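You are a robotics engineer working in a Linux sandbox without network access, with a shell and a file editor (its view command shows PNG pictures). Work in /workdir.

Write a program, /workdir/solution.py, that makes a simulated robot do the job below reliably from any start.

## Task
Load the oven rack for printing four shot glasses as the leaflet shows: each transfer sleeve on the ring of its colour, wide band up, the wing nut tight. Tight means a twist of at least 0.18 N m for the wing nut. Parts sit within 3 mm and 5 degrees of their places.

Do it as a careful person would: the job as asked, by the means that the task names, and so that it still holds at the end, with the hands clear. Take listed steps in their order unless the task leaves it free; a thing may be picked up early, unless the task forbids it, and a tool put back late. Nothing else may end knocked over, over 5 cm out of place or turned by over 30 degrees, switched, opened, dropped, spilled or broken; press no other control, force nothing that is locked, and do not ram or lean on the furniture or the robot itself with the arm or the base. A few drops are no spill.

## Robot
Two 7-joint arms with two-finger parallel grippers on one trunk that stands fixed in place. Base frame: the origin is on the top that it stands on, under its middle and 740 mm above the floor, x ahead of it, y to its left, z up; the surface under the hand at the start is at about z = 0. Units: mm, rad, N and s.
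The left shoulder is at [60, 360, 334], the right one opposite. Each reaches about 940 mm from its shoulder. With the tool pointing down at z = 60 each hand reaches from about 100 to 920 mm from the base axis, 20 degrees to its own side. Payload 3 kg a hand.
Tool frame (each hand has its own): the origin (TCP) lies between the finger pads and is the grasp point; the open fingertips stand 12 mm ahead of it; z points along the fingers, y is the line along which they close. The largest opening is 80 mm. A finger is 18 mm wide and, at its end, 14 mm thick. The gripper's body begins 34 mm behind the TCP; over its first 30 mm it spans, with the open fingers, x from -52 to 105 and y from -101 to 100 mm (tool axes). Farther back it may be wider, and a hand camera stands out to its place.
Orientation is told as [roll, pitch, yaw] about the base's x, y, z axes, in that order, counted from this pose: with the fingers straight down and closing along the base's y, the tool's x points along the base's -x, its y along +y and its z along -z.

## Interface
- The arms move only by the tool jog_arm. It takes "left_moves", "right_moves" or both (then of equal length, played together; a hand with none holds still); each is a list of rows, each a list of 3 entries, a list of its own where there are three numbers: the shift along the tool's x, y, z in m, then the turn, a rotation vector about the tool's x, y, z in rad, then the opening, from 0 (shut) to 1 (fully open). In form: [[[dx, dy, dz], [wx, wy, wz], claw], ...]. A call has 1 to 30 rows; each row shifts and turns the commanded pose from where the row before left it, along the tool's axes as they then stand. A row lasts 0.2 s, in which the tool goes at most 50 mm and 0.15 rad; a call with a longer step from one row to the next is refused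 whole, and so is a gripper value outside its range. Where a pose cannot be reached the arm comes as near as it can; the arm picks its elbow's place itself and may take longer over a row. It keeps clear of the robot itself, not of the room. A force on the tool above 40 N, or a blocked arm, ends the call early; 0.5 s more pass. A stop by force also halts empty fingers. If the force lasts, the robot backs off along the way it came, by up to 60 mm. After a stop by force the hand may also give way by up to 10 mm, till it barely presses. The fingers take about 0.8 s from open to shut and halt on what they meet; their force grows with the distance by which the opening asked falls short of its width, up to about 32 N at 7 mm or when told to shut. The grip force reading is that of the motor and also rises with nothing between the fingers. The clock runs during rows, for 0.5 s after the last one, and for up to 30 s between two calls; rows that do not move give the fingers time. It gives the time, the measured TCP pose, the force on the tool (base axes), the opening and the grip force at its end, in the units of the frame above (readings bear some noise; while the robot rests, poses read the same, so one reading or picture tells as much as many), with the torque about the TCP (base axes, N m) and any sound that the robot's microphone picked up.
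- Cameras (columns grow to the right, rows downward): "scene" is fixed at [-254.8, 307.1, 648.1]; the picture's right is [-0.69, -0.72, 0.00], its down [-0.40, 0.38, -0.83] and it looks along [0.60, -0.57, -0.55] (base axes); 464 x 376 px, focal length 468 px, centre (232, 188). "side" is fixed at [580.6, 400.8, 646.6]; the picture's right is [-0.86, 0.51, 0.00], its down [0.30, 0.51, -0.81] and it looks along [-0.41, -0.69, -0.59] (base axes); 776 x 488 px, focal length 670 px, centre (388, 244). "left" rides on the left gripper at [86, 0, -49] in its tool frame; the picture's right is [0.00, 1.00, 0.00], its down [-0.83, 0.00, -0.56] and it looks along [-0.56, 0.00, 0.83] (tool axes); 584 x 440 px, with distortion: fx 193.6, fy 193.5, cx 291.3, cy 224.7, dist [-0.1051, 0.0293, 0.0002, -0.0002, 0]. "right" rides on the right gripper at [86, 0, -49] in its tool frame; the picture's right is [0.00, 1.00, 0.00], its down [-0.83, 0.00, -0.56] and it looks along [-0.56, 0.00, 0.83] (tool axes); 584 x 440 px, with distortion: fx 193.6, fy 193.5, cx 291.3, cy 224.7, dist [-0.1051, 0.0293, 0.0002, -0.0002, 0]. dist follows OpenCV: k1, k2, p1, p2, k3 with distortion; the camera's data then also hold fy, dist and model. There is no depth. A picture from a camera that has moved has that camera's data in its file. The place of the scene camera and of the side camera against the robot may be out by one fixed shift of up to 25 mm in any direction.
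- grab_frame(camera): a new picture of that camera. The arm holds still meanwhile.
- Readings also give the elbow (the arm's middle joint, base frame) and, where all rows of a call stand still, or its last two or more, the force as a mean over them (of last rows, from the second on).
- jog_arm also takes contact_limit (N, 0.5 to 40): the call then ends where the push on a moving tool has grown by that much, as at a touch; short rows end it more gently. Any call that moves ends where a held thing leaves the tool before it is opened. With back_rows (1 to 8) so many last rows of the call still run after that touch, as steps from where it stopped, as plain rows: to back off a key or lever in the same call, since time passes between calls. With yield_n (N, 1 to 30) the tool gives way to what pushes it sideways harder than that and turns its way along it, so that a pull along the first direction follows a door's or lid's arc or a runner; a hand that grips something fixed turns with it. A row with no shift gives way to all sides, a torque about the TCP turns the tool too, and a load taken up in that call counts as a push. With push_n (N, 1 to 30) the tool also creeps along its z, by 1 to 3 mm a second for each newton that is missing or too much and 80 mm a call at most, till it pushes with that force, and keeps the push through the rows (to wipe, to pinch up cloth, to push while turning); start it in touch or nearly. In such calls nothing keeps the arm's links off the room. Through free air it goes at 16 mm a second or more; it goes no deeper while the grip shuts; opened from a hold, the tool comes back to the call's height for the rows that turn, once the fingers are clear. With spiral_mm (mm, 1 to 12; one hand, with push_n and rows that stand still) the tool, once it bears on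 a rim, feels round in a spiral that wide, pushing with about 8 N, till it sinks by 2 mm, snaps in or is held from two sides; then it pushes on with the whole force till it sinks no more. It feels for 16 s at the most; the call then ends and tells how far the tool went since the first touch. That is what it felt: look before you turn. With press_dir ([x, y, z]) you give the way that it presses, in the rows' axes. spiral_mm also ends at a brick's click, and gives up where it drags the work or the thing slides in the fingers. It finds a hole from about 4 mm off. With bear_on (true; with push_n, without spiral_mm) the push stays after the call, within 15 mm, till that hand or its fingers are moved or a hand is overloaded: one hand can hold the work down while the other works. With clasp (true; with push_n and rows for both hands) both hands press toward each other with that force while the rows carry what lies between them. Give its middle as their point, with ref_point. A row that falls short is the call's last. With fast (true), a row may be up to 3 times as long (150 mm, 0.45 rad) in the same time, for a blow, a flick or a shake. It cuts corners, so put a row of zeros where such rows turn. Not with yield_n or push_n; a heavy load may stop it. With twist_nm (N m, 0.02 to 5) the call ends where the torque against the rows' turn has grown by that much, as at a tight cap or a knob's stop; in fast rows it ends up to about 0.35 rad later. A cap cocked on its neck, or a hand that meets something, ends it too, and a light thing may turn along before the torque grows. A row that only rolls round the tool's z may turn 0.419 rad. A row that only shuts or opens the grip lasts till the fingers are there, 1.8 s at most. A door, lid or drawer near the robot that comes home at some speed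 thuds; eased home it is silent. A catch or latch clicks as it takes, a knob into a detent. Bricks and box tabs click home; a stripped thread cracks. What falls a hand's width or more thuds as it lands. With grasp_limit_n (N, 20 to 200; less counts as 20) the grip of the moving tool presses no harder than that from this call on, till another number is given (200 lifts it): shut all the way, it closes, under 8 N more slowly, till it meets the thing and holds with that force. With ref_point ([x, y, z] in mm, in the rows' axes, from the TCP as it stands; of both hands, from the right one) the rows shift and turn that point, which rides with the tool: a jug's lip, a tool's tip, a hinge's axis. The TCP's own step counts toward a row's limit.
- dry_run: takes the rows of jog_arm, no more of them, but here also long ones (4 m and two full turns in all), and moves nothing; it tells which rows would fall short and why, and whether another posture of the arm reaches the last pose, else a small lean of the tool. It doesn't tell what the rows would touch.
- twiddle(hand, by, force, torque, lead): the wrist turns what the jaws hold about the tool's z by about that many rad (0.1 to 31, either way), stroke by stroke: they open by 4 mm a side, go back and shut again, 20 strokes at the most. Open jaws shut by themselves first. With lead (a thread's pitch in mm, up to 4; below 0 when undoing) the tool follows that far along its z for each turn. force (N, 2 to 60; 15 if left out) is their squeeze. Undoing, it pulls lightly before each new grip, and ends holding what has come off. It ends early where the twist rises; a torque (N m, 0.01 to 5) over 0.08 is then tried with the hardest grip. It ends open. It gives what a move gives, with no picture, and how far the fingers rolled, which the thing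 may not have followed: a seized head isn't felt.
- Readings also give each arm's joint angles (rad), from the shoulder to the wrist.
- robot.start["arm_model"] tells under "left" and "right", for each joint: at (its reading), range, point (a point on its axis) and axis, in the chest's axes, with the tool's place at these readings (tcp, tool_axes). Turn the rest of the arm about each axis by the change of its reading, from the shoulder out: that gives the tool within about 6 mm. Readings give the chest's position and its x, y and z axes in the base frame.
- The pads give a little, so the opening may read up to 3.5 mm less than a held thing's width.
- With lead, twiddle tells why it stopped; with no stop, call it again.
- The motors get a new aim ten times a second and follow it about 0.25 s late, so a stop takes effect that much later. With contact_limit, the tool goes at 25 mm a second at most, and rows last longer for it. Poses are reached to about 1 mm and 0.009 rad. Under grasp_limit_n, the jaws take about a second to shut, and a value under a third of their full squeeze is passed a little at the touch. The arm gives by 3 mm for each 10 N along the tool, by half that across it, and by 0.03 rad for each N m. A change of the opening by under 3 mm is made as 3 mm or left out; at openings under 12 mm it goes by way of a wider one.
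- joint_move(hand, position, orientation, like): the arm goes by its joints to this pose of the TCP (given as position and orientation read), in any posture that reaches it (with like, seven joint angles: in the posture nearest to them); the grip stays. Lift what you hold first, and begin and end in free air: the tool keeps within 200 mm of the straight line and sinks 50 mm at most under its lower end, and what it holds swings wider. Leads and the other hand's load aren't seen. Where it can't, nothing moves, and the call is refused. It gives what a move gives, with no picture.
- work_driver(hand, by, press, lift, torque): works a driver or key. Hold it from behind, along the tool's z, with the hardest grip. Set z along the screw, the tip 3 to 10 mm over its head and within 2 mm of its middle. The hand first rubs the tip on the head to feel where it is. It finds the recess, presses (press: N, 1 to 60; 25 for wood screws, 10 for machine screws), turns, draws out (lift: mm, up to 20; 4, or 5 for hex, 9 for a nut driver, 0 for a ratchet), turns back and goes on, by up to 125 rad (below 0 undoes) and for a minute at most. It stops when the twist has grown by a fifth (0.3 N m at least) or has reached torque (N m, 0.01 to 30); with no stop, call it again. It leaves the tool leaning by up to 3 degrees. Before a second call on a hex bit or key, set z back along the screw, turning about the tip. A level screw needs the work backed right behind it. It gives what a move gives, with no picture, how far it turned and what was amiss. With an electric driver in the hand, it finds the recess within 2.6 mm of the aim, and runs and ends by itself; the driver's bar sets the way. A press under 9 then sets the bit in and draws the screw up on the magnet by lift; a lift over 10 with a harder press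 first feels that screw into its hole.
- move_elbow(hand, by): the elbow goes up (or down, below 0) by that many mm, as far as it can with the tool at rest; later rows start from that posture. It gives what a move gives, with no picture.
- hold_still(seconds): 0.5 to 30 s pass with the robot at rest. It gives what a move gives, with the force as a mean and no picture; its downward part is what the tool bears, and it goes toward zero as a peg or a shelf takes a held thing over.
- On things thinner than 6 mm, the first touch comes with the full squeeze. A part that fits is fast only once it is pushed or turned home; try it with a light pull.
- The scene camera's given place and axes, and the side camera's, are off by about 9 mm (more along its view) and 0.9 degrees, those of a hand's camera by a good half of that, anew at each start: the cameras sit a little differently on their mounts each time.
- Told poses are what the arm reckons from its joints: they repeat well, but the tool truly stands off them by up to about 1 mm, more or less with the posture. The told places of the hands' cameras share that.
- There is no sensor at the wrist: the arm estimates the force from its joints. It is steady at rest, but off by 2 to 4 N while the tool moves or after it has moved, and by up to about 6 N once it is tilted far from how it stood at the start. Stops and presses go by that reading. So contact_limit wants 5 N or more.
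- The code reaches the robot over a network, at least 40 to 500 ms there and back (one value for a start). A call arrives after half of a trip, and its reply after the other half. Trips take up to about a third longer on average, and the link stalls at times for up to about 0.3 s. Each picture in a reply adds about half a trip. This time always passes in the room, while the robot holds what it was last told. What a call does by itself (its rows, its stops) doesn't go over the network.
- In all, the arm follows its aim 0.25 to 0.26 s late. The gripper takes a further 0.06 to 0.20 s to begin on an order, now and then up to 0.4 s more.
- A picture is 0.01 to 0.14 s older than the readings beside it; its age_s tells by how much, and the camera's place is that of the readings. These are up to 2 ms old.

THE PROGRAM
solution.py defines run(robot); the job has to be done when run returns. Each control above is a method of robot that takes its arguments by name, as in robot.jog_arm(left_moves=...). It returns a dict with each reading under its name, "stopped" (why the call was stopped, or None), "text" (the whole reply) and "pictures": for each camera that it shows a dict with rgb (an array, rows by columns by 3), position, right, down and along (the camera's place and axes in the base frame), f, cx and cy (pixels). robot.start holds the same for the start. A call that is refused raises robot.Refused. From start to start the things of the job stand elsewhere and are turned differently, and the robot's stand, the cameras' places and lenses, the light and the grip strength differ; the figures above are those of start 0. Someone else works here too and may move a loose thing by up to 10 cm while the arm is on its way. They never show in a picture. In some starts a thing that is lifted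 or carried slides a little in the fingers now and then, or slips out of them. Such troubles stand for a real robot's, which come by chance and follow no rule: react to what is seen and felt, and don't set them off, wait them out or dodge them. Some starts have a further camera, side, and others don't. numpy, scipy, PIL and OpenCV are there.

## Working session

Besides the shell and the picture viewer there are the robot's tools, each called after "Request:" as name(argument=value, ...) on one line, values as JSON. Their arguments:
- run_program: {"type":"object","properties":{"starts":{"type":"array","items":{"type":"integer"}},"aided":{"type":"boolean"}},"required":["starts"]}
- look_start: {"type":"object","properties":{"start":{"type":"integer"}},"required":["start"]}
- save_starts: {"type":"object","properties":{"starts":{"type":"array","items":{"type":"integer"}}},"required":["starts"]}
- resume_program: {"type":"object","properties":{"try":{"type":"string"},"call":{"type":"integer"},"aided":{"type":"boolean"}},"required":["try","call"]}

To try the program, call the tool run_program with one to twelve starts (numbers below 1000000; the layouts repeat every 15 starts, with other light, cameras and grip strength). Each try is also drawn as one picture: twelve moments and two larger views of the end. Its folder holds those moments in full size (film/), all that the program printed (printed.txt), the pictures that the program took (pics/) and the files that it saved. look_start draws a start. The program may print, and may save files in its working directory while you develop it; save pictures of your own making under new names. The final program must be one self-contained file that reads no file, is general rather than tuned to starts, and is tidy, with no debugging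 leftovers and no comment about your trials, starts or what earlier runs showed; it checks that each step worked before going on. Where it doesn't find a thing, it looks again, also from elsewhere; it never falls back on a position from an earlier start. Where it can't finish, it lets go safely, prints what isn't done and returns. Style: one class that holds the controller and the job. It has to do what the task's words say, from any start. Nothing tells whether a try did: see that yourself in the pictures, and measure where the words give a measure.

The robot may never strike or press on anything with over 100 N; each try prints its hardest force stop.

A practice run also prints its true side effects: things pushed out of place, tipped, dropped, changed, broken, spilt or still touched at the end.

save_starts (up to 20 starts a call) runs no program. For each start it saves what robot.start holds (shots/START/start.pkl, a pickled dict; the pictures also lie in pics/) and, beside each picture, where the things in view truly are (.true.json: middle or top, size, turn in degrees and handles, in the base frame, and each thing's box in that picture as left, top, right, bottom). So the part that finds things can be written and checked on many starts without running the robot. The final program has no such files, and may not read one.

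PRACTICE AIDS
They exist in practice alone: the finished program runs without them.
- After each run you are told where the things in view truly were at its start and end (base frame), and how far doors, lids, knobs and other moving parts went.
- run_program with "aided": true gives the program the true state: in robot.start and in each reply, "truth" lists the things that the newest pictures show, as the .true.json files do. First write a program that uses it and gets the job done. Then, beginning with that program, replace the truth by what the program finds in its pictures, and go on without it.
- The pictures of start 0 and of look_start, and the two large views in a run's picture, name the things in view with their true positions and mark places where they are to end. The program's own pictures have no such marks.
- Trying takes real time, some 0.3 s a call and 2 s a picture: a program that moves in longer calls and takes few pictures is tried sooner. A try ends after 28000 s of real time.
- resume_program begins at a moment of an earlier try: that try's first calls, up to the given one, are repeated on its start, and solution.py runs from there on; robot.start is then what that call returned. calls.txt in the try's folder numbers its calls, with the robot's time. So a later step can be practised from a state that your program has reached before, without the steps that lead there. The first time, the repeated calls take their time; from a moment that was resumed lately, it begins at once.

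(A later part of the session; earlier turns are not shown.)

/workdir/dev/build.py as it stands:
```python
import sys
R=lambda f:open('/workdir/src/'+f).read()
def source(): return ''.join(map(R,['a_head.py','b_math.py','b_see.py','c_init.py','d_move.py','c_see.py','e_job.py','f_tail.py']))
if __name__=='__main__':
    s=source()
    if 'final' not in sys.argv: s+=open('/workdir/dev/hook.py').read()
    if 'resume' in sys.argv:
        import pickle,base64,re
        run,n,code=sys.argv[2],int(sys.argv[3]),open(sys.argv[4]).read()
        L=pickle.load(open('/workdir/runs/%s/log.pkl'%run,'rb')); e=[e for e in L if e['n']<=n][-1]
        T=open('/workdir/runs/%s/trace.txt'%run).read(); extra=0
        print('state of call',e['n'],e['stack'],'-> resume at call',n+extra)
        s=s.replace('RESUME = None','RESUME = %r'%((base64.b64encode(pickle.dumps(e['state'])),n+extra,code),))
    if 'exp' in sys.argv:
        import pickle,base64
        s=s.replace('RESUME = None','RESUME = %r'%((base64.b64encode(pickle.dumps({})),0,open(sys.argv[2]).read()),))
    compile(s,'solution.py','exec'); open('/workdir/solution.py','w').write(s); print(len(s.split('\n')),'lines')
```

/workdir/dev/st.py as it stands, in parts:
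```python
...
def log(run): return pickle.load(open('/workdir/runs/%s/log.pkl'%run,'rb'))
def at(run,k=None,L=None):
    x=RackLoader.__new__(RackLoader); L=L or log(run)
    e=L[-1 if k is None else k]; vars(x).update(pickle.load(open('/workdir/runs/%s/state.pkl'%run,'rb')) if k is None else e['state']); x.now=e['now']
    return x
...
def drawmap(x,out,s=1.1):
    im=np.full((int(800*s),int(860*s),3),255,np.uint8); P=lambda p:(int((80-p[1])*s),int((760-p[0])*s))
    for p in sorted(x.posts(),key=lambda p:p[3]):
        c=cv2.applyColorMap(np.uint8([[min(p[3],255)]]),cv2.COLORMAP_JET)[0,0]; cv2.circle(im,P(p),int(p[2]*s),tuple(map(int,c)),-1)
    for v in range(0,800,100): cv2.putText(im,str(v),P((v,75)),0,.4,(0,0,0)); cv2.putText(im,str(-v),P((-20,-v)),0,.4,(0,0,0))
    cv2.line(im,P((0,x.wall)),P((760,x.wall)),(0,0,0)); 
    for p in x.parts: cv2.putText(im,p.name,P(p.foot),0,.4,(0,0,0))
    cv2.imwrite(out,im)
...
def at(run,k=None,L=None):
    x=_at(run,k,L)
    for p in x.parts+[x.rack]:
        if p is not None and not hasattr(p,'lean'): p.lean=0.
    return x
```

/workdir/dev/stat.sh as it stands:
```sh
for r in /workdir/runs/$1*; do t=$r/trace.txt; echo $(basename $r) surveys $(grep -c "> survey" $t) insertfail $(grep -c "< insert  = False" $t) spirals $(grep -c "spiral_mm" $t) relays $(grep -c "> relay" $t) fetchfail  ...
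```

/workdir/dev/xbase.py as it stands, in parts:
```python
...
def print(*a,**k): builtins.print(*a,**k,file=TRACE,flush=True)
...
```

Request:
run_program(starts=[194,195,196,197,198,199,200,201,202,203,204,205])

```text
start 194: the program ran to its end; ended at 714 s after 524 calls; force stops 0; side effects: none; picture: runs/057_start194/film.png
truly, at the start (base frame, mm): oven rack middle [255.0, -380.0, 59.0], turned -87.0 degrees; white shot glass middle [161.0, -513.0, 40.0], turned -75.0 degrees; sunrise transfer sleeve middle [366.0, -614.0, 37.0], turned -85.0 degrees; silicone wrap middle [223.0, -245.0, 32.0], turned -91.0 degrees; white shot glass middle [280.0, -516.0, 40.0], turned -86.0 degrees; flower transfer sleeve middle [162.0, -581.0, 37.0], turned -53.0 degrees; silicone wrap middle [200.0, -149.0, 32.0], turned -107.0 degrees; white shot glass middle [358.0, -534.0, 40.0], turned -93.0 degrees; mountain transfer sleeve middle [434.0, -626.0, 37.0], turned -46.0 degrees; silicone wrap middle [305.0, -245.0, 32.0], turned -92.0 degrees; white shot glass middle [446.0, -501.0, 40.0], turned -55.0 degrees; wave transfer sleeve middle [247.0, -594.0, 37.0], turned -63.0 degrees; silicone wrap middle [303.0, -154.0, 32.0], turned -86.0 degrees; hold-down cross middle [419.0, -244.0, 8.0], turned -92.0 degrees; wing nut middle [420.0, -429.0, 11.0], turned -5.0 degrees; shipping label middle [412.0, -65.0, 75.0], turned -90.0 degrees
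truly, at the end (base frame, mm): oven rack middle [284.0, -393.0, 59.0], turned -87.0 degrees; white shot glass middle [329.0, -434.0, 48.0], turned -72.0 degrees; sunrise transfer sleeve middle [239.0, -352.0, 45.0], turned -90.0 degrees; silicone wrap middle [329.0, -432.0, 40.0], turned -101.0 degrees; white shot glass middle [325.0, -348.0, 48.0], turned -90.0 degrees; flower transfer sleeve middle [243.0, -439.0, 45.0], turned -118.0 degrees; silicone wrap middle [324.0, -349.0, 40.0], turned -173.0 degrees; white shot glass middle [244.0, -438.0, 48.0], turned -157.0 degrees; mountain transfer sleeve middle [329.0, -433.0, 45.0], turned -104.0 degrees; silicone wrap middle [244.0, -439.0, 40.0], turned -142.0 degrees; white shot glass middle [238.0, -351.0, 48.0], turned -67.0 degrees; wave transfer sleeve middle [325.0, -348.0, 45.0], turned -106.0 degrees; silicone wrap middle [239.0, -351.0, 40.0], turned -174.0 degrees; hold-down cross middle [284.0, -392.0, 96.0], turned 3.0 degrees; wing nut middle [284.0, -393.0, 115.0], turned -19.0 degrees
The rack is loaded and the wing nut is tight.

start 195: the program ran to its end; ended at 969 s after 614 calls; force stops 0; side effects: none; picture: runs/057_start195/film.png
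truly, at the start (base frame, mm): oven rack middle [234.0, -286.0, 59.0], turned -90.0 degrees; white shot glass middle [179.0, -428.0, 40.0], turned -70.0 degrees; sunrise transfer sleeve middle [370.0, -455.0, 37.0], turned -89.0 degrees; silicone wrap middle [223.0, -147.0, 32.0], turned -76.0 degrees; white shot glass middle [292.0, -414.0, 40.0], turned -76.0 degrees; flower transfer sleeve middle [160.0, -494.0, 37.0], turned -84.0 degrees; silicone wrap middle [106.0, -93.0, 32.0], turned -85.0 degrees; white shot glass middle [446.0, -367.0, 40.0], turned -96.0 degrees; mountain transfer sleeve middle [464.0, -524.0, 37.0], turned -86.0 degrees; silicone wrap middle [299.0, -148.0, 32.0], turned -80.0 degrees; white shot glass middle [371.0, -392.0, 40.0], turned -81.0 degrees; wave transfer sleeve middle [302.0, -522.0, 37.0], turned -15.0 degrees; silicone wrap middle [275.0, -54.0, 32.0], turned -96.0 degrees; hold-down cross middle [456.0, -108.0, 8.0], turned -102.0 degrees; wing nut middle [369.0, -242.0, 11.0], turned -18.0 degrees; shipping label middle [412.0, 35.0, 75.0], turned -90.0 degrees
truly, at the end (base frame, mm): oven rack middle [255.0, -265.0, 59.0], turned -90.0 degrees; white shot glass middle [298.0, -223.0, 48.0], turned 12.0 degrees; sunrise transfer sleeve middle [212.0, -222.0, 45.0], turned -80.0 degrees; silicone wrap middle [297.0, -308.0, 40.0], turned -122.0 degrees; white shot glass middle [298.0, -309.0, 48.0], turned -61.0 degrees; flower transfer sleeve middle [212.0, -308.0, 45.0], turned -137.0 degrees; silicone wrap middle [298.0, -223.0, 40.0], turned -133.0 degrees; white shot glass middle [212.0, -307.0, 48.0], turned 136.0 degrees; mountain transfer sleeve middle [297.0, -308.0, 45.0], turned -103.0 degrees; silicone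 wrap middle [212.0, -222.0, 40.0], turned -98.0 degrees; white shot glass middle [212.0, -222.0, 48.0], turned -74.0 degrees; wave transfer sleeve middle [298.0, -223.0, 45.0], turned -15.0 degrees; silicone wrap middle [212.0, -309.0, 40.0], turned -88.0 degrees; hold-down cross middle [255.0, -266.0, 96.0], turned 91.0 degrees; wing nut middle [255.0, -265.0, 115.0], turned -57.0 degrees
The rack is loaded and the wing nut is tight.

start 196: the program ran to its end; ended at 705 s after 537 calls; force stops 0; side effects: none; picture: runs/057_start196/film.png
truly, at the start (base frame, mm): oven rack middle [291.0, -398.0, 59.0], turned -94.0 degrees; white shot glass middle [159.0, -516.0, 40.0], turned -101.0 degrees; sunrise transfer sleeve middle [362.0, -618.0, 37.0], turned -89.0 degrees; silicone wrap middle [179.0, -243.0, 32.0], turned -71.0 degrees; white shot glass middle [236.0, -532.0, 40.0], turned -91.0 degrees; flower transfer sleeve middle [109.0, -588.0, 37.0], turned -101.0 degrees; silicone wrap middle [209.0, -144.0, 32.0], turned -96.0 degrees; white shot glass middle [436.0, -427.0, 40.0], turned -63.0 degrees; mountain transfer sleeve middle [437.0, -595.0, 37.0], turned -39.0 degrees; silicone wrap middle [299.0, -257.0, 32.0], turned -101.0 degrees; white shot glass middle [454.0, -502.0, 40.0], turned -60.0 degrees; wave transfer sleeve middle [303.0, -536.0, 37.0], turned -28.0 degrees; silicone wrap middle [289.0, -176.0, 32.0], turned -61.0 degrees; hold-down cross middle [426.0, -220.0, 8.0], turned -96.0 degrees; wing nut middle [439.0, -345.0, 11.0], turned 4.0 degrees; shipping label middle [412.0, -65.0, 75.0], turned -90.0 degrees
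truly, at the end (base frame, mm): oven rack middle [290.0, -396.0, 59.0], turned -94.0 degrees; white shot glass middle [330.0, -442.0, 48.0], turned -114.0 degrees; sunrise transfer sleeve middle [250.0, -351.0, 45.0], turned -106.0 degrees; silicone wrap middle [330.0, -441.0, 40.0], turned -97.0 degrees; white shot glass middle [336.0, -357.0, 48.0], turned -96.0 degrees; flower transfer sleeve middle [244.0, -436.0, 45.0], turned 166.0 degrees; silicone wrap middle [244.0, -436.0, 40.0], turned -129.0 degrees; white shot glass middle [244.0, -436.0, 48.0], turned 143.0 degrees; mountain transfer sleeve middle [330.0, -441.0, 45.0], turned -141.0 degrees; silicone wrap middle [337.0, -357.0, 40.0], turned -79.0 degrees; white shot glass middle [250.0, -351.0, 48.0], turned -161.0 degrees; wave transfer sleeve middle [336.0, -357.0, 45.0], turned 50.0 degrees; silicone wrap middle [250.0, -350.0, 40.0], turned -163.0 degrees; hold-down cross middle [290.0, -397.0, 96.0], turned -4.0 degrees; wing nut middle [290.0, -396.0, 115.0], turned 137.0 degrees
The rack is loaded and the wing nut is tight.

start 197: the program ran to its end; ended at 1139 s after 624 calls; force stops 0; side effects: none; picture: runs/057_start197/film.png
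truly, at the start (base frame, mm): oven rack middle [239.0, -287.0, 59.0], turned -90.0 degrees; white shot glass middle [177.0, -419.0, 40.0], turned -105.0 degrees; sunrise transfer sleeve middle [303.0, -422.0, 37.0], turned -103.0 degrees; silicone wrap middle [237.0, -137.0, 32.0], turned -86.0 degrees; white shot glass middle [381.0, -329.0, 40.0], turned -99.0 degrees; flower transfer sleeve middle [218.0, -494.0, 37.0], turned -66.0 degrees; silicone wrap middle [101.0, -93.0, 32.0], turned -77.0 degrees; white shot glass middle [460.0, -367.0, 40.0], turned -110.0 degrees; mountain transfer sleeve middle [429.0, -486.0, 37.0], turned -58.0 degrees; silicone wrap middle [314.0, -138.0, 32.0], turned -77.0 degrees; white shot glass middle [371.0, -405.0, 40.0], turned -124.0 degrees; wave transfer sleeve middle [315.0, -494.0, 37.0], turned -20.0 degrees; silicone wrap middle [235.0, -46.0, 32.0], turned -90.0 degrees; hold-down cross middle [431.0, -116.0, 8.0], turned -93.0 degrees; wing nut middle [445.0, -304.0, 11.0], turned -2.0 degrees; shipping label middle [412.0, 35.0, 75.0], turned -90.0 degrees
truly, at the end (base frame, mm): oven rack middle [273.0, -271.0, 59.0], turned -93.0 degrees; white shot glass middle [314.0, -315.0, 48.0], turned -92.0 degrees; sunrise transfer sleeve middle [303.0, -422.0, 37.0], turned -103.0 degrees; silicone wrap middle [237.0, -137.0, 32.0], turned -86.0 degrees; white shot glass middle [232.0, -226.0, 48.0], turned -118.0 degrees; flower transfer sleeve middle [218.0, -494.0, 37.0], turned -66.0 degrees; silicone wrap middle [101.0, -93.0, 32.0], turned -77.0 degrees; white shot glass middle [229.0, -312.0, 48.0], turned 90.0 degrees; mountain transfer sleeve middle [429.0, -218.0, 37.0], turned -146.0 degrees; silicone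 wrap middle [314.0, -138.0, 32.0], turned -77.0 degrees; white shot glass middle [449.0, -382.0, 19.0], turned 14.0 degrees; wave transfer sleeve middle [315.0, -494.0, 37.0], turned -20.0 degrees; silicone wrap middle [235.0, -46.0, 32.0], turned -90.0 degrees; hold-down cross middle [431.0, -116.0, 8.0], turned -93.0 degrees; wing nut middle [459.0, -300.0, 11.0], turned -41.0 degrees
Stopped: a glass would not go on the rack. Not done: the glasses, the sleeves, the wraps, the cross, the wing nut, tightening it.

start 198: the program ran to its end; ended at 1051 s after 601 calls; force stops 0; side effects: none; picture: runs/057_start198/film.png
truly, at the start (base frame, mm): oven rack middle [261.0, -397.0, 59.0], turned -90.0 degrees; sunrise transfer sleeve middle [359.0, -591.0, 37.0], turned -79.0 degrees; silicone wrap middle [229.0, -237.0, 32.0], turned -90.0 degrees; white shot glass middle [383.0, -430.0, 40.0], turned -91.0 degrees; flower transfer sleeve middle [209.0, -601.0, 37.0], turned -93.0 degrees; silicone wrap middle [117.0, -171.0, 32.0], turned -60.0 degrees; white shot glass middle [466.0, -409.0, 40.0], turned -71.0 degrees; mountain transfer sleeve middle [452.0, -551.0, 37.0], turned -60.0 degrees; silicone wrap middle [317.0, -263.0, 32.0], turned -82.0 degrees; white shot glass middle [450.0, -477.0, 40.0], turned -73.0 degrees; wave transfer sleeve middle [277.0, -615.0, 37.0], turned -49.0 degrees; silicone wrap middle [287.0, -151.0, 32.0], turned -73.0 degrees; hold-down cross middle [435.0, -229.0, 8.0], turned -83.0 degrees; wing nut middle [451.0, -331.0, 11.0], turned -10.0 degrees; shipping label middle [412.0, -65.0, 75.0], turned -90.0 degrees; label feeder middle [438.0, -65.0, 38.0], turned -90.0 degrees
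truly, at the end (base frame, mm): oven rack middle [282.0, -381.0, 59.0], turned -87.0 degrees; white shot glass middle [327.0, -421.0, 48.0], turned -109.0 degrees; sunrise transfer sleeve middle [236.0, -340.0, 45.0], turned -53.0 degrees; silicone wrap middle [322.0, -334.0, 40.0], turned -130.0 degrees; white shot glass middle [321.0, -335.0, 48.0], turned -73.0 degrees; flower transfer sleeve middle [240.0, -426.0, 45.0], turned -171.0 degrees; silicone wrap middle [327.0, -420.0, 40.0], turned -176.0 degrees; white shot glass middle [236.0, -340.0, 48.0], turned 179.0 degrees; mountain transfer sleeve middle [326.0, -421.0, 45.0], turned 86.0 degrees; silicone wrap middle [241.0, -427.0, 40.0], turned -160.0 degrees; white shot glass middle [240.0, -426.0, 48.0], turned 21.0 degrees; wave transfer sleeve middle [322.0, -335.0, 45.0], turned -59.0 degrees; silicone wrap middle [237.0, -340.0, 40.0], turned -156.0 degrees; hold-down cross middle [281.0, -381.0, 96.0], turned 3.0 degrees; wing nut middle [282.0, -381.0, 115.0], turned 148.0 degrees
The rack is loaded and the wing nut is tight.

start 199: the program ran to its end; ended at 914 s after 571 calls; force stops 0; side effects: none; picture: runs/057_start199/film.png
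truly, at the start (base frame, mm): oven rack middle [269.0, -400.0, 59.0], turned -92.0 degrees; white shot glass middle [128.0, -497.0, 40.0], turned -79.0 degrees; sunrise transfer sleeve middle [359.0, -607.0, 37.0], turned -94.0 degrees; silicone wrap middle [179.0, -263.0, 32.0], turned -100.0 degrees; white shot glass middle [286.0, -529.0, 40.0], turned -88.0 degrees; flower transfer sleeve middle [182.0, -627.0, 37.0], turned -102.0 degrees; silicone wrap middle [157.0, -143.0, 32.0], turned -91.0 degrees; white shot glass middle [407.0, -419.0, 40.0], turned -115.0 degrees; mountain transfer sleeve middle [449.0, -632.0, 37.0], turned -52.0 degrees; silicone wrap middle [277.0, -240.0, 32.0], turned -84.0 degrees; white shot glass middle [423.0, -515.0, 40.0], turned -64.0 degrees; wave transfer sleeve middle [347.0, -530.0, 37.0], turned -15.0 degrees; silicone wrap middle [268.0, -149.0, 32.0], turned -83.0 degrees; hold-down cross middle [422.0, -206.0, 8.0], turned -87.0 degrees; wing nut middle [446.0, -321.0, 11.0], turned -28.0 degrees; shipping label middle [412.0, -65.0, 75.0], turned -90.0 degrees
truly, at the end (base frame, mm): oven rack middle [286.0, -396.0, 59.0], turned -92.0 degrees; white shot glass middle [327.0, -442.0, 48.0], turned -88.0 degrees; sunrise transfer sleeve middle [244.0, -351.0, 45.0], turned -111.0 degrees; silicone wrap middle [327.0, -440.0, 40.0], turned -116.0 degrees; white shot glass middle [330.0, -355.0, 48.0], turned -150.0 degrees; flower transfer sleeve middle [240.0, -437.0, 45.0], turned 143.0 degrees; silicone wrap middle [331.0, -357.0, 40.0], turned -95.0 degrees; white shot glass middle [241.0, -437.0, 48.0], turned 145.0 degrees; mountain transfer sleeve middle [326.0, -441.0, 45.0], turned 158.0 degrees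; silicone wrap middle [240.0, -438.0, 40.0], turned -156.0 degrees; white shot glass middle [245.0, -351.0, 48.0], turned -156.0 degrees; wave transfer sleeve middle [330.0, -356.0, 45.0], turned -18.0 degrees; silicone wrap middle [244.0, -350.0, 40.0], turned 164.0 degrees; hold-down cross middle [285.0, -396.0, 96.0], turned -3.0 degrees; wing nut middle [286.0, -396.0, 115.0], turned 93.0 degrees
The rack is loaded and the wing nut is tight.

start 200: the program ran to its end; ended at 783 s after 581 calls; force stops 0; side effects: none; picture: runs/057_start200/film.png
truly, at the start (base frame, mm): oven rack middle [245.0, -390.0, 59.0], turned -93.0 degrees; white shot glass middle [208.0, -525.0, 40.0], turned -97.0 degrees; sunrise transfer sleeve middle [363.0, -638.0, 37.0], turned -83.0 degrees; silicone wrap middle [220.0, -243.0, 32.0], turned -114.0 degrees; white shot glass middle [290.0, -532.0, 40.0], turned -94.0 degrees; flower transfer sleeve middle [171.0, -632.0, 37.0], turned -51.0 degrees; silicone wrap middle [169.0, -147.0, 32.0], turned -106.0 degrees; white shot glass middle [403.0, -463.0, 40.0], turned -78.0 degrees; mountain transfer sleeve middle [448.0, -568.0, 37.0], turned -65.0 degrees; silicone wrap middle [313.0, -253.0, 32.0], turned -97.0 degrees; white shot glass middle [377.0, -529.0, 40.0], turned -105.0 degrees; wave transfer sleeve middle [279.0, -599.0, 37.0], turned -47.0 degrees; silicone wrap middle [298.0, -154.0, 32.0], turned -82.0 degrees; hold-down cross middle [425.0, -210.0, 8.0], turned -84.0 degrees; wing nut middle [459.0, -346.0, 11.0], turned -53.0 degrees; shipping label middle [412.0, -65.0, 75.0], turned -90.0 degrees
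truly, at the end (base frame, mm): oven rack middle [282.0, -380.0, 59.0], turned -92.0 degrees; white shot glass middle [323.0, -425.0, 48.0], turned -114.0 degrees; sunrise transfer sleeve middle [241.0, -337.0, 45.0], turned -108.0 degrees; silicone wrap middle [322.0, -424.0, 40.0], turned -140.0 degrees; white shot glass middle [326.0, -339.0, 48.0], turned -148.0 degrees; flower transfer sleeve middle [236.0, -423.0, 45.0], turned 155.0 degrees; silicone wrap middle [325.0, -340.0, 40.0], turned -128.0 degrees; white shot glass middle [236.0, -422.0, 48.0], turned 176.0 degrees; mountain transfer sleeve middle [322.0, -425.0, 45.0], turned 98.0 degrees; silicone wrap middle [237.0, -423.0, 40.0], turned -139.0 degrees; white shot glass middle [241.0, -336.0, 48.0], turned -90.0 degrees; wave transfer sleeve middle [326.0, -340.0, 45.0], turned -94.0 degrees; silicone wrap middle [241.0, -337.0, 40.0], turned -162.0 degrees; hold-down cross middle [281.0, -380.0, 96.0], turned -3.0 degrees; wing nut middle [282.0, -380.0, 115.0], turned 91.0 degrees
The rack is loaded and the wing nut is tight.

start 201: the program ran to its end; ended at 914 s after 549 calls; force stops 0; side effects: none; picture: runs/057_start201/film.png
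truly, at the start (base frame, mm): oven rack middle [237.0, -397.0, 59.0], turned -85.0 degrees; white shot glass middle [224.0, -534.0, 40.0], turned -97.0 degrees; sunrise transfer sleeve middle [365.0, -624.0, 37.0], turned -108.0 degrees; silicone wrap middle [176.0, -252.0, 32.0], turned -97.0 degrees; white shot glass middle [294.0, -531.0, 40.0], turned -83.0 degrees; flower transfer sleeve middle [156.0, -561.0, 37.0], turned -49.0 degrees; silicone wrap middle [234.0, -159.0, 32.0], turned -95.0 degrees; white shot glass middle [403.0, -406.0, 40.0], turned -85.0 degrees; mountain transfer sleeve middle [450.0, -617.0, 37.0], turned -38.0 degrees; silicone wrap middle [266.0, -240.0, 32.0], turned -107.0 degrees; white shot glass middle [394.0, -498.0, 40.0], turned -88.0 degrees; wave transfer sleeve middle [260.0, -609.0, 37.0], turned -50.0 degrees; silicone wrap middle [305.0, -165.0, 32.0], turned -90.0 degrees; hold-down cross middle [414.0, -226.0, 8.0], turned -96.0 degrees; wing nut middle [445.0, -345.0, 11.0], turned -17.0 degrees; shipping label middle [412.0, -65.0, 75.0], turned -90.0 degrees
truly, at the end (base frame, mm): oven rack middle [277.0, -395.0, 59.0], turned -85.0 degrees; white shot glass middle [323.0, -434.0, 48.0], turned -114.0 degrees; sunrise transfer sleeve middle [231.0, -354.0, 45.0], turned -119.0 degrees; silicone wrap middle [322.0, -434.0, 40.0], turned -144.0 degrees; white shot glass middle [317.0, -349.0, 48.0], turned -93.0 degrees; flower transfer sleeve middle [237.0, -442.0, 45.0], turned -88.0 degrees; silicone wrap middle [237.0, -443.0, 40.0], turned -145.0 degrees; white shot glass middle [238.0, -442.0, 48.0], turned 174.0 degrees; mountain transfer sleeve middle [323.0, -434.0, 45.0], turned -170.0 degrees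; silicone wrap middle [316.0, -347.0, 40.0], turned -108.0 degrees; white shot glass middle [231.0, -355.0, 48.0], turned -8.0 degrees; wave transfer sleeve middle [316.0, -348.0, 45.0], turned -142.0 degrees; silicone wrap middle [231.0, -355.0, 40.0], turned -63.0 degrees; hold-down cross middle [277.0, -395.0, 96.0], turned 5.0 degrees; wing nut middle [277.0, -395.0, 115.0], turned 114.0 degrees
truly, parts that move: brown carton back bottom flap turns from 90 (shut) to 0 (open) degrees: 0 at the start, 0 to 0 on the way, 0 at the end
The rack is loaded and the wing nut is tight.

start 202: the program ran to its end; ended at 996 s after 598 calls; force stops 0; side effects: none; picture: runs/057_start202/film.png
truly, at the start (base frame, mm): oven rack middle [255.0, -291.0, 59.0], turned -81.0 degrees; white shot glass middle [211.0, -423.0, 40.0], turned -88.0 degrees; sunrise transfer sleeve middle [434.0, -406.0, 37.0], turned -114.0 degrees; silicone wrap middle [104.0, -204.0, 32.0], turned -76.0 degrees; white shot glass middle [290.0, -426.0, 40.0], turned -90.0 degrees; flower transfer sleeve middle [181.0, -501.0, 37.0], turned -49.0 degrees; silicone wrap middle [118.0, -63.0, 32.0], turned -85.0 degrees; white shot glass middle [441.0, -341.0, 40.0], turned -79.0 degrees; mountain transfer sleeve middle [371.0, -494.0, 37.0], turned -80.0 degrees; silicone wrap middle [346.0, -138.0, 32.0], turned -78.0 degrees; white shot glass middle [509.0, -333.0, 40.0], turned -90.0 degrees; wave transfer sleeve middle [265.0, -536.0, 37.0], turned -31.0 degrees; silicone wrap middle [250.0, -89.0, 32.0], turned -108.0 degrees; hold-down cross middle [461.0, -130.0, 8.0], turned -85.0 degrees; wing nut middle [424.0, -261.0, 11.0], turned -49.0 degrees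; leaflet middle [628.0, -232.0, 139.0], turned -90.0 degrees
truly, at the end (base frame, mm): oven rack middle [273.0, -291.0, 59.0], turned -81.0 degrees; white shot glass middle [309.0, -243.0, 48.0], turned -4.0 degrees; sunrise transfer sleeve middle [223.0, -255.0, 45.0], turned -106.0 degrees; silicone wrap middle [309.0, -243.0, 40.0], turned -120.0 degrees; white shot glass middle [321.0, -328.0, 48.0], turned -59.0 degrees; flower transfer sleeve middle [236.0, -340.0, 45.0], turned -108.0 degrees; silicone wrap middle [321.0, -328.0, 40.0], turned -54.0 degrees; white shot glass middle [223.0, -256.0, 48.0], turned -63.0 degrees; mountain transfer sleeve middle [322.0, -328.0, 45.0], turned -126.0 degrees; silicone wrap middle [236.0, -340.0, 40.0], turned -159.0 degrees; white shot glass middle [236.0, -340.0, 48.0], turned 86.0 degrees; wave transfer sleeve middle [308.0, -243.0, 45.0], turned -84.0 degrees; silicone wrap middle [222.0, -254.0, 40.0], turned -64.0 degrees; hold-down cross middle [273.0, -291.0, 96.0], turned 8.0 degrees; wing nut middle [273.0, -291.0, 115.0], turned -39.0 degrees
The rack is loaded and the wing nut is tight.

start 203: the program ran to its end; ended at 1037 s after 707 calls; force stops 0; side effects: none; picture: runs/057_start203/film.png
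truly, at the start (base frame, mm): oven rack middle [238.0, -386.0, 59.0], turned -93.0 degrees; white shot glass middle [198.0, -528.0, 40.0], turned -104.0 degrees; sunrise transfer sleeve middle [295.0, -527.0, 37.0], turned -104.0 degrees; silicone wrap middle [226.0, -246.0, 32.0], turned -90.0 degrees; white shot glass middle [395.0, -438.0, 40.0], turned -116.0 degrees; flower transfer sleeve middle [134.0, -516.0, 37.0], turned -87.0 degrees; silicone wrap middle [157.0, -185.0, 32.0], turned -89.0 degrees; white shot glass middle [475.0, -437.0, 40.0], turned -97.0 degrees; mountain transfer sleeve middle [501.0, -580.0, 37.0], turned -60.0 degrees; silicone wrap middle [306.0, -248.0, 32.0], turned -88.0 degrees; white shot glass middle [421.0, -504.0, 40.0], turned -109.0 degrees; wave transfer sleeve middle [330.0, -629.0, 37.0], turned -44.0 degrees; silicone wrap middle [259.0, -149.0, 32.0], turned -111.0 degrees; hold-down cross middle [437.0, -218.0, 8.0], turned -89.0 degrees; wing nut middle [412.0, -336.0, 11.0], turned -12.0 degrees; shipping label middle [412.0, -65.0, 75.0], turned -90.0 degrees
truly, at the end (base frame, mm): oven rack middle [274.0, -368.0, 59.0], turned -93.0 degrees; white shot glass middle [320.0, -328.0, 48.0], turned -74.0 degrees; sunrise transfer sleeve middle [234.0, -323.0, 45.0], turned -61.0 degrees; silicone wrap middle [315.0, -414.0, 40.0], turned -83.0 degrees; white shot glass middle [315.0, -413.0, 48.0], turned 174.0 degrees; flower transfer sleeve middle [228.0, -410.0, 45.0], turned 106.0 degrees; silicone wrap middle [319.0, -327.0, 40.0], turned -80.0 degrees; white shot glass middle [228.0, -409.0, 48.0], turned 80.0 degrees; mountain transfer sleeve middle [315.0, -414.0, 45.0], turned -149.0 degrees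; silicone wrap middle [234.0, -323.0, 40.0], turned -100.0 degrees; white shot glass middle [233.0, -323.0, 48.0], turned -36.0 degrees; wave transfer sleeve middle [319.0, -328.0, 45.0], turned -92.0 degrees; silicone wrap middle [228.0, -410.0, 40.0], turned 167.0 degrees; hold-down cross middle [274.0, -368.0, 96.0], turned -2.0 degrees; wing nut middle [274.0, -368.0, 115.0], turned -37.0 degrees
The rack is loaded and the wing nut is tight.

start 204: the program ran to its end; ended at 736 s after 540 calls; force stops 0; side effects: none; picture: runs/057_start204/film.png
truly, at the start (base frame, mm): oven rack middle [247.0, -384.0, 59.0], turned -92.0 degrees; white shot glass middle [227.0, -507.0, 40.0], turned -86.0 degrees; sunrise transfer sleeve middle [362.0, -554.0, 37.0], turned -94.0 degrees; silicone wrap middle [226.0, -247.0, 32.0], turned -96.0 degrees; white shot glass middle [299.0, -519.0, 40.0], turned -87.0 degrees; flower transfer sleeve middle [182.0, -594.0, 37.0], turned -54.0 degrees; silicone wrap middle [222.0, -173.0, 32.0], turned -90.0 degrees; white shot glass middle [404.0, -435.0, 40.0], turned -102.0 degrees; mountain transfer sleeve middle [407.0, -626.0, 37.0], turned -72.0 degrees; silicone wrap middle [302.0, -238.0, 32.0], turned -92.0 degrees; white shot glass middle [429.0, -518.0, 40.0], turned -113.0 degrees; wave transfer sleeve middle [265.0, -606.0, 37.0], turned -48.0 degrees; silicone wrap middle [311.0, -141.0, 32.0], turned -87.0 degrees; hold-down cross middle [413.0, -201.0, 8.0], turned -87.0 degrees; wing nut middle [377.0, -328.0, 11.0], turned -32.0 degrees; shipping label middle [412.0, -65.0, 75.0], turned -90.0 degrees
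truly, at the end (base frame, mm): oven rack middle [261.0, -367.0, 59.0], turned -90.0 degrees; white shot glass middle [303.0, -410.0, 48.0], turned -102.0 degrees; sunrise transfer sleeve middle [219.0, -323.0, 45.0], turned -77.0 degrees; silicone wrap middle [304.0, -409.0, 40.0], turned -135.0 degrees; white shot glass middle [304.0, -324.0, 48.0], turned -124.0 degrees; flower transfer sleeve middle [217.0, -410.0, 45.0], turned -132.0 degrees; silicone wrap middle [303.0, -323.0, 40.0], turned -148.0 degrees; white shot glass middle [217.0, -409.0, 48.0], turned 137.0 degrees; mountain transfer sleeve middle [304.0, -410.0, 45.0], turned -132.0 degrees; silicone wrap middle [217.0, -411.0, 40.0], turned -121.0 degrees; white shot glass middle [218.0, -324.0, 48.0], turned -143.0 degrees; wave transfer sleeve middle [304.0, -323.0, 45.0], turned -93.0 degrees; silicone wrap middle [219.0, -323.0, 40.0], turned -32.0 degrees; hold-down cross middle [262.0, -367.0, 96.0], turned -1.0 degrees; wing nut middle [261.0, -367.0, 115.0], turned -84.0 degrees
truly, parts that move: brown carton right bottom flap turns from 90 (shut) to 0 (open) degrees: -0 at the start, -0 to -0 on the way, -0 at the end
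The rack is loaded and the wing nut is tight.

start 205: the program ran to its end; ended at 760 s after 530 calls; force stops 0; side effects: none; picture: runs/057_start205/film.png
truly, at the start (base frame, mm): oven rack middle [257.0, -394.0, 59.0], turned -92.0 degrees; white shot glass middle [206.0, -523.0, 40.0], turned -79.0 degrees; sunrise transfer sleeve middle [365.0, -625.0, 37.0], turned -85.0 degrees; silicone wrap middle [221.0, -237.0, 32.0], turned -89.0 degrees; white shot glass middle [291.0, -518.0, 40.0], turned -91.0 degrees; flower transfer sleeve middle [149.0, -621.0, 37.0], turned -77.0 degrees; silicone wrap middle [134.0, -159.0, 32.0], turned -119.0 degrees; white shot glass middle [419.0, -455.0, 40.0], turned -86.0 degrees; mountain transfer sleeve middle [454.0, -584.0, 37.0], turned -35.0 degrees; silicone wrap middle [291.0, -247.0, 32.0], turned -89.0 degrees; white shot glass middle [431.0, -514.0, 40.0], turned -92.0 degrees; wave transfer sleeve middle [278.0, -574.0, 37.0], turned -2.0 degrees; silicone wrap middle [306.0, -158.0, 32.0], turned -79.0 degrees; hold-down cross middle [429.0, -227.0, 8.0], turned -93.0 degrees; wing nut middle [468.0, -380.0, 11.0], turned -31.0 degrees; shipping label middle [412.0, -65.0, 75.0], turned -90.0 degrees
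truly, at the end (base frame, mm): oven rack middle [282.0, -386.0, 59.0], turned -93.0 degrees; white shot glass middle [323.0, -431.0, 48.0], turned -111.0 degrees; sunrise transfer sleeve middle [241.0, -341.0, 45.0], turned -104.0 degrees; silicone wrap middle [324.0, -430.0, 40.0], turned -112.0 degrees; white shot glass middle [326.0, -345.0, 48.0], turned -154.0 degrees; flower transfer sleeve middle [236.0, -428.0, 45.0], turned 139.0 degrees; silicone wrap middle [326.0, -346.0, 40.0], turned 155.0 degrees; white shot glass middle [236.0, -427.0, 48.0], turned 166.0 degrees; mountain transfer sleeve middle [323.0, -431.0, 45.0], turned -103.0 degrees; silicone wrap middle [235.0, -428.0, 40.0], turned -140.0 degrees; white shot glass middle [240.0, -341.0, 48.0], turned -19.0 degrees; wave transfer sleeve middle [327.0, -346.0, 45.0], turned -17.0 degrees; silicone wrap middle [241.0, -341.0, 40.0], turned -156.0 degrees; hold-down cross middle [281.0, -386.0, 96.0], turned -2.0 degrees; wing nut middle [282.0, -386.0, 115.0], turned 121.0 degrees
The rack is loaded and the wing nut is tight.
```

```bash
cd /workdir; bash dev/stat.sh 057; grep -n "left the tool" runs/057_start197/trace.txt | cut -c1-160; grep -v "JM extra\|< refit\|joint r\|pic \[" runs/057_start197/trace.txt | grep -n "spot_fallen\|> transfer\|< transfer\|< relay\|nudge\|< plan_clearing\|< fetch\|< deliver\|STOP" | grep -v "< plan_nudge" | cut -c1-230 | head -70
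```

```text
057_start194 surveys 1 insertfail 0 spirals 0 relays 0 fetchfail 0 delivfail 0 stands 0 left 0 leant 0 blocked 0 fallen 0 tracebacks 0
057_start195 surveys 2 insertfail 0 spirals 0 relays 2 fetchfail 1 delivfail 0 stands 1 left 0 leant 0 blocked 0 fallen 0 tracebacks 0
057_start196 surveys 1 insertfail 0 spirals 0 relays 0 fetchfail 0 delivfail 0 stands 0 left 0 leant 0 blocked 0 fallen 0 tracebacks 0
057_start197 surveys 5 insertfail 0 spirals 0 relays 19 fetchfail 3 delivfail 0 stands 18 left 3 leant 0 blocked 0 fallen 2 tracebacks 0
057_start198 surveys 2 insertfail 0 spirals 0 relays 0 fetchfail 1 delivfail 0 stands 0 left 0 leant 0 blocked 0 fallen 0 tracebacks 0
057_start199 surveys 2 insertfail 0 spirals 0 relays 0 fetchfail 1 delivfail 0 stands 0 left 0 leant 0 blocked 0 fallen 0 tracebacks 0
057_start200 surveys 2 insertfail 0 spirals 0 relays 0 fetchfail 1 delivfail 0 stands 0 left 1 leant 0 blocked 0 fallen 0 tracebacks 0
057_start201 surveys 1 insertfail 0 spirals 0 relays 1 fetchfail 0 delivfail 0 stands 0 left 0 leant 0 blocked 0 fallen 0 tracebacks 0
057_start202 surveys 1 insertfail 0 spirals 0 relays 0 fetchfail 0 delivfail 0 stands 1 left 0 leant 0 blocked 0 fallen 0 tracebacks 0
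057_start203 surveys 3 insertfail 0 spirals 0 relays 1 fetchfail 1 delivfail 1 stands 1 left 1 leant 0 blocked 0 fallen 2 tracebacks 0
057_start204 surveys 1 insertfail 0 spirals 0 relays 0 fetchfail 0 delivfail 0 stands 0 left 0 leant 0 blocked 0 fallen 0 tracebacks 0
057_start205 surveys 1 insertfail 0 spirals 0 relays 0 fetchfail 0 delivfail 0 stands 0 left 0 leant 0 blocked 0 fallen 0 tracebacks 0
160:      #75 jog_a r t117 [384.3, -334.2, 103.4] [0, 34, -52] F [-0.6, 1.8, -1.0] Tz 0.08 w 0.0 30.3  STOP stopped in row 1 (right hand): the held thing left t
233:      #108 jog_a r t184 [383.3, -328.7, 98.5] [0, 34, 45] F [0.1, 0.1, 1.0] Tz 0.16 w 0.0 32.9  STOP stopped in row 4 (right hand): the held thing left the 
357:      #164 jog_a r t273 [383.5, -379.6, 154.0] [0, 34, 67] F [-0.5, -0.9, 1.1] Tz 0.11 w 0.0 33.0  STOP stopped in row 4 (right hand): the held thing left t
39:  > transfer <glass [ 460.94 -368.25    0.  ] y-0 q0.96> <glass [ 229.16 -313.52    8.  ] y-3 @pink> {sort={height=80.00 radius=19.00 hold=70.00 opening=54.00 width=37.30 entry=38.00 seat=8.00 aside=0.00 squeeze=0.00 release=8.
51:   < fetch  = True (8s)
70:      #61 jog_a r t102 [230.7, -315.0, 81.4] [0, 42, -47] F [-1.8, 1.7, -0.1] Tz 0.2 w 37.0 43.1 {'contact_limit': 6} STOP stopped in row 2 (right hand): the force on the tool changed by as much as was asked; the commanded pose
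75:   < deliver  = True (15s)
76:  < transfer  = True (23s)
81:  > transfer <glass [ 382.15 -330.32    0.  ] y-0 q0.99> <glass [ 232.85 -227.8     8.28] y-3 @orange> {sort={height=80.00 radius=19.00 hold=70.00 opening=54.00 width=37.30 entry=38.00 seat=8.00 aside=0.00 squeeze=0.00 release=
91:      #75 jog_a r t117 [384.3, -334.2, 103.4] [0, 34, -52] F [-0.6, 1.8, -1.0] Tz 0.08 w 0.0 30.3  STOP stopped in row 1 (right hand): the held thing left the tool; the commanded pose is now the measured one 
92:   < fetch  = False (6s)
94:  < transfer  = False (6s)
114:  > transfer <glass [ 381.6  -331.11    0.  ] y0 q1.05> <glass [ 233.55 -227.54    8.28] y-3 @orange> {sort={height=80.00 radius=19.00 hold=70.00 opening=54.00 width=37.30 entry=38.00 seat=8.00 aside=0.00 squeeze=0.00 release=
123:      #108 jog_a r t184 [383.3, -328.7, 98.5] [0, 34, 45] F [0.1, 0.1, 1.0] Tz 0.16 w 0.0 32.9  STOP stopped in row 4 (right hand): the held thing left the tool; the commanded pose is now the measured one 
125:   < fetch  = False (12s)
127:  < transfer  = False (12s)
147:  > transfer <glass [ 382.48 -333.26    0.  ] y0 q1.06> <glass [ 233.39 -227.64    8.28] y-3 @orange> {sort={height=80.00 radius=19.00 hold=70.00 opening=54.00 width=37.30 entry=38.00 seat=8.00 aside=0.00 squeeze=0.00 release=
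159:   < fetch  = True (13s)
170:      #150 jog_a r t258 [234.6, -223.6, 88.0] [0, 34, 50] F [-0.9, 0.1, 3.4] Tz 0.1 w 36.7 42.9 {'contact_limit': 6} STOP stopped in row 2 (right hand): the force on the tool changed by as much as was asked; the commanded pose
175:   < deliver  = True (10s)
176:  < transfer  = True (24s)
181:  > transfer <glass [ 371.77 -407.49    0.  ] y0 q0.99> <glass [ 315.65 -317.73    8.99] y-3 @green> {sort={height=80.00 radius=19.00 hold=70.00 opening=54.00 width=37.30 entry=38.00 seat=8.00 aside=0.00 squeeze=0.00 release=8
191:      #164 jog_a r t273 [383.5, -379.6, 154.0] [0, 34, 67] F [-0.5, -0.9, 1.1] Tz 0.11 w 0.0 33.0  STOP stopped in row 4 (right hand): the held thing left the tool; the commanded pose is now the measured one 
192:   < fetch  = False (6s)
194:  < transfer  = False (7s)
222:  < spot_fallen [18] glass = [<glass [ 446.61 -358.84   19.59] y108 tilt90.2>] (70s)
229:  > transfer <glass [ 176.94 -421.14    0.  ] y0 q0.88> <glass [ 315.11 -317.58    8.99] y-3 @green> {sort={height=80.00 radius=19.00 hold=70.00 opening=54.00 width=37.30 entry=38.00 seat=8.00 aside=0.00 squeeze=0.00 release=8
241:   < fetch  = True (12s)
265:   < deliver  = True (13s)
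266:  < transfer  = True (25s)
273:   < relay  = None
331:   < plan_clearing  = None (37s)
334:  < nudge <glass [ 229.57 -313.39    9.4 ] y-160 q0.96 @pink> = False
336:  < nudge <glass [ 233.06 -226.16    8.97] y-18 q1.06 @orange> = False
341:  < nudge <glass [ 446.61 -358.84   19.59] y108 tilt90.2> = False
343:  < nudge <glass [ 315.36 -317.17    8.99] y12 q0.88 @green> = False
349:   < relay  = None
360:   < plan_clearing  = None
363:  < nudge <glass [ 229.57 -313.39    9.4 ] y-160 q0.96 @pink> = False
365:  < nudge <glass [ 233.06 -226.16    8.97] y-18 q1.06 @orange> = False
374:  < nudge <glass [ 446.61 -358.84   19.59] y108 tilt90.2> = True (14s)
403:  < spot_fallen [17] glass = [<glass [ 460.6  -423.07   19.  ] y104 tilt90.0>] (26s)
411:   < relay  = None
473:   < plan_clearing  = [<sleeve:green [ 429.88 -488.04    0.  ] y-0 q0.82> <sleeve [ 430. -220.    0.] y-0> {sort={height=74.00 radius=20.50 hold=66.00 opening=56.00 width=41.00 entry=88.00 seat=8.00 aside=0.00 squeeze=39.50 re
475:  > transfer <sleeve:green [ 429.88 -488.04    0.  ] y-0 q0.82> <sleeve [ 430. -220.    0.] y-0> {sort={height=74.00 radius=20.50 hold=66.00 opening=56.00 width=41.00 entry=88.00 seat=8.00 aside=0.00 squeeze=39.50 release=8.00
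487:   < fetch  = True (12s)
496:   < deliver  = True (8s)
497:  < transfer  = True (20s)
504:   < relay  = None
566:   < plan_clearing  = [<sleeve:green [ 430.36 -220.32    0.  ] y-90 q0.82> <sleeve [ 430. -220.    0.] y-90> {sort={height=74.00 radius=20.50 hold=66.00 opening=56.00 width=41.00 entry=88.00 seat=8.00 aside=0.00 squeeze=39.50 
568:  > transfer <sleeve:green [ 430.36 -220.32    0.  ] y-90 q0.82> <sleeve [ 430. -220.    0.] y-90> {sort={height=74.00 radius=20.50 hold=66.00 opening=56.00 width=41.00 entry=88.00 seat=8.00 aside=0.00 squeeze=39.50 release=8.
580:   < fetch  = True (9s)
589:   < deliver  = True (5s)
590:  < transfer  = True (13s)
597:   < relay  = None
659:   < plan_clearing  = [<sleeve:green [ 429.49 -219.68    0.  ] y-90 q0.82> <sleeve [ 430. -220.    0.] y-90> {sort={height=74.00 radius=20.50 hold=66.00 opening=56.00 width=41.00 entry=88.00 seat=8.00 aside=0.00 squeeze=39.50 
661:  > transfer <sleeve:green [ 429.49 -219.68    0.  ] y-90 q0.82> <sleeve [ 430. -220.    0.] y-90> {sort={height=74.00 radius=20.50 hold=66.00 opening=56.00 width=41.00 entry=88.00 seat=8.00 aside=0.00 squeeze=39.50 release=8.
673:   < fetch  = True (8s)
682:   < deliver  = True (5s)
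683:  < transfer  = True (13s)
690:   < relay  = None
752:   < plan_clearing  = [<sleeve:green [ 430.15 -220.36    0.  ] y-90 q0.82> <sleeve [ 430. -220.    0.] y-90> {sort={height=74.00 radius=20.50 hold=66.00 opening=56.00 width=41.00 entry=88.00 seat=8.00 aside=0.00 squeeze=39.50 
754:  > transfer <sleeve:green [ 430.15 -220.36    0.  ] y-90 q0.82> <sleeve [ 430. -220.    0.] y-90> {sort={height=74.00 radius=20.50 hold=66.00 opening=56.00 width=41.00 entry=88.00 seat=8.00 aside=0.00 squeeze=39.50 release=8.
766:   < fetch  = True (8s)
775:   < deliver  = True (5s)
776:  < transfer  = True (13s)
783:   < relay  = None
845:   < plan_clearing  = [<sleeve:green [ 431.15 -219.72    0.  ] y-90 q0.82> <sleeve [ 430. -220.    0.] y-90> {sort={height=74.00 radius=20.50 hold=66.00 opening=56.00 width=41.00 entry=88.00 seat=8.00 aside=0.00 squeeze=39.50 
847:  > transfer <sleeve:green [ 431.15 -219.72    0.  ] y-90 q0.82> <sleeve [ 430. -220.    0.] y-90> {sort={height=74.00 radius=20.50 hold=66.00 opening=56.00 width=41.00 entry=88.00 seat=8.00 aside=0.00 squeeze=39.50 release=8.
859:   < fetch  = True (8s)
868:   < deliver  = True (5s)
869:  < transfer  = True (14s)
876:   < relay  = None
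```

```bash
cd /workdir && for r in runs/0{37,40,42,45,46,47,54,55,57}_*; do s=${r##*start}; echo $((s%15)) $s $(grep -c "held thing left" $r/trace.txt); done | sort -n -k1,1 -k2,2 | awk '{a[$1]=a[$1]" "$2":"$3} END{for(k=0;k<15;k++) print k, a[k]}'; cat > /tmp/e.py <<'E'
exec(open('/workdir/dev/st.py').read())
L=log('057_start197')
for k,e in enumerate(L):
    if k and L[k-1]['stack'][-1]=='views_from' and e['stack'][-1]!='views_from': print(k,e['n'],e['stack'])
ks=[k for k,e in enumerate(L) if k and 'spot_fallen' in L[k-1]['stack'] and 'spot_fallen' not in e['stack']]
print(ks)
st=[]
for i,k in enumerate(ks):
    x=at('057_start197',k,L); drawmap(x,'/tmp/m%d.png'%i,.8); st.append((L[k]['state'],L[k]['now']))
pickle.dump(st,open('/tmp/st197.pkl','wb'))
cv2.imwrite('/tmp/t.png',np.hstack([cv2.imread('/tmp/m%d.png'%i) for i in range(2)]))
E
python /tmp/e.py
```

```text
0  105: 120:1 135:0 150:0 165:0 180:0 195:0
1  106: 121:0 136:0 151:0 166:0 181:0 196:0
2  107: 122:0 137:0 137:0 152:1 167:1 182:2 197:3
3  108: 123:0 138:0 138:0 153:0 168:0 183:0 198:0
4  109: 124:0 139:0 154:0 169:0 184:0 199:0
5  110: 125:0 140:0 155:0 170:1 185:0 200:1
6  111: 126:0 141:0 156:0 171:0 186:0 201:0
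7  112:0 127:0 142:1 157:0 172:1 187:0 202:0
8  113:0 128:0 143:0 158:0 173:3 188:0 203:1
9  114:1 129:0 144:0 159:0 174:0 189:0 204:0
10  100: 115:0 130:0 145:0 160:0 175:3 190:1 205:0
11  101: 116:0 131:0 146:0 161:0 176:0 191:0
12  102: 117:0 132:0 147:0 162:0 177:4 192:0
13  103: 118:1 133:0 148:0 163:0 178:1 193:0
14  104: 119:0 134:0 149:0 164:0 179:0 194:0
10 27 ['load_all', 'make_room', 'shift_rack']
33 102 ['load_all', 'load_next', 'transfer', 'fetch', 'sight']
46 135 ['load_all', 'load_next', 'transfer', 'fetch', 'sight']
72 208 ['load_all', 'load_next', 'transfer', 'fetch', 'sight']
97 279 ['load_all', 'load_next', 'transfer', 'fetch', 'sight']
[72, 97]grep: runs/037_start100/trace.txt: No such file or directory
grep: runs/037_start101/trace.txt: No such file or directory
grep: runs/037_start102/trace.txt: No such file or directory
grep: runs/037_start103/trace.txt: No such file or directory
grep: runs/037_start104/trace.txt: No such file or directory
grep: runs/037_start105/trace.txt: No such file or directory
grep: runs/037_start106/trace.txt: No such file or directory
grep: runs/037_start107/trace.txt: No such file or directory
grep: runs/037_start108/trace.txt: No such file or directory
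grep: runs/037_start109/trace.txt: No such file or directory
grep: runs/037_start110/trace.txt: No such file or directory
grep: runs/037_start111/trace.txt: No such file or directory
```

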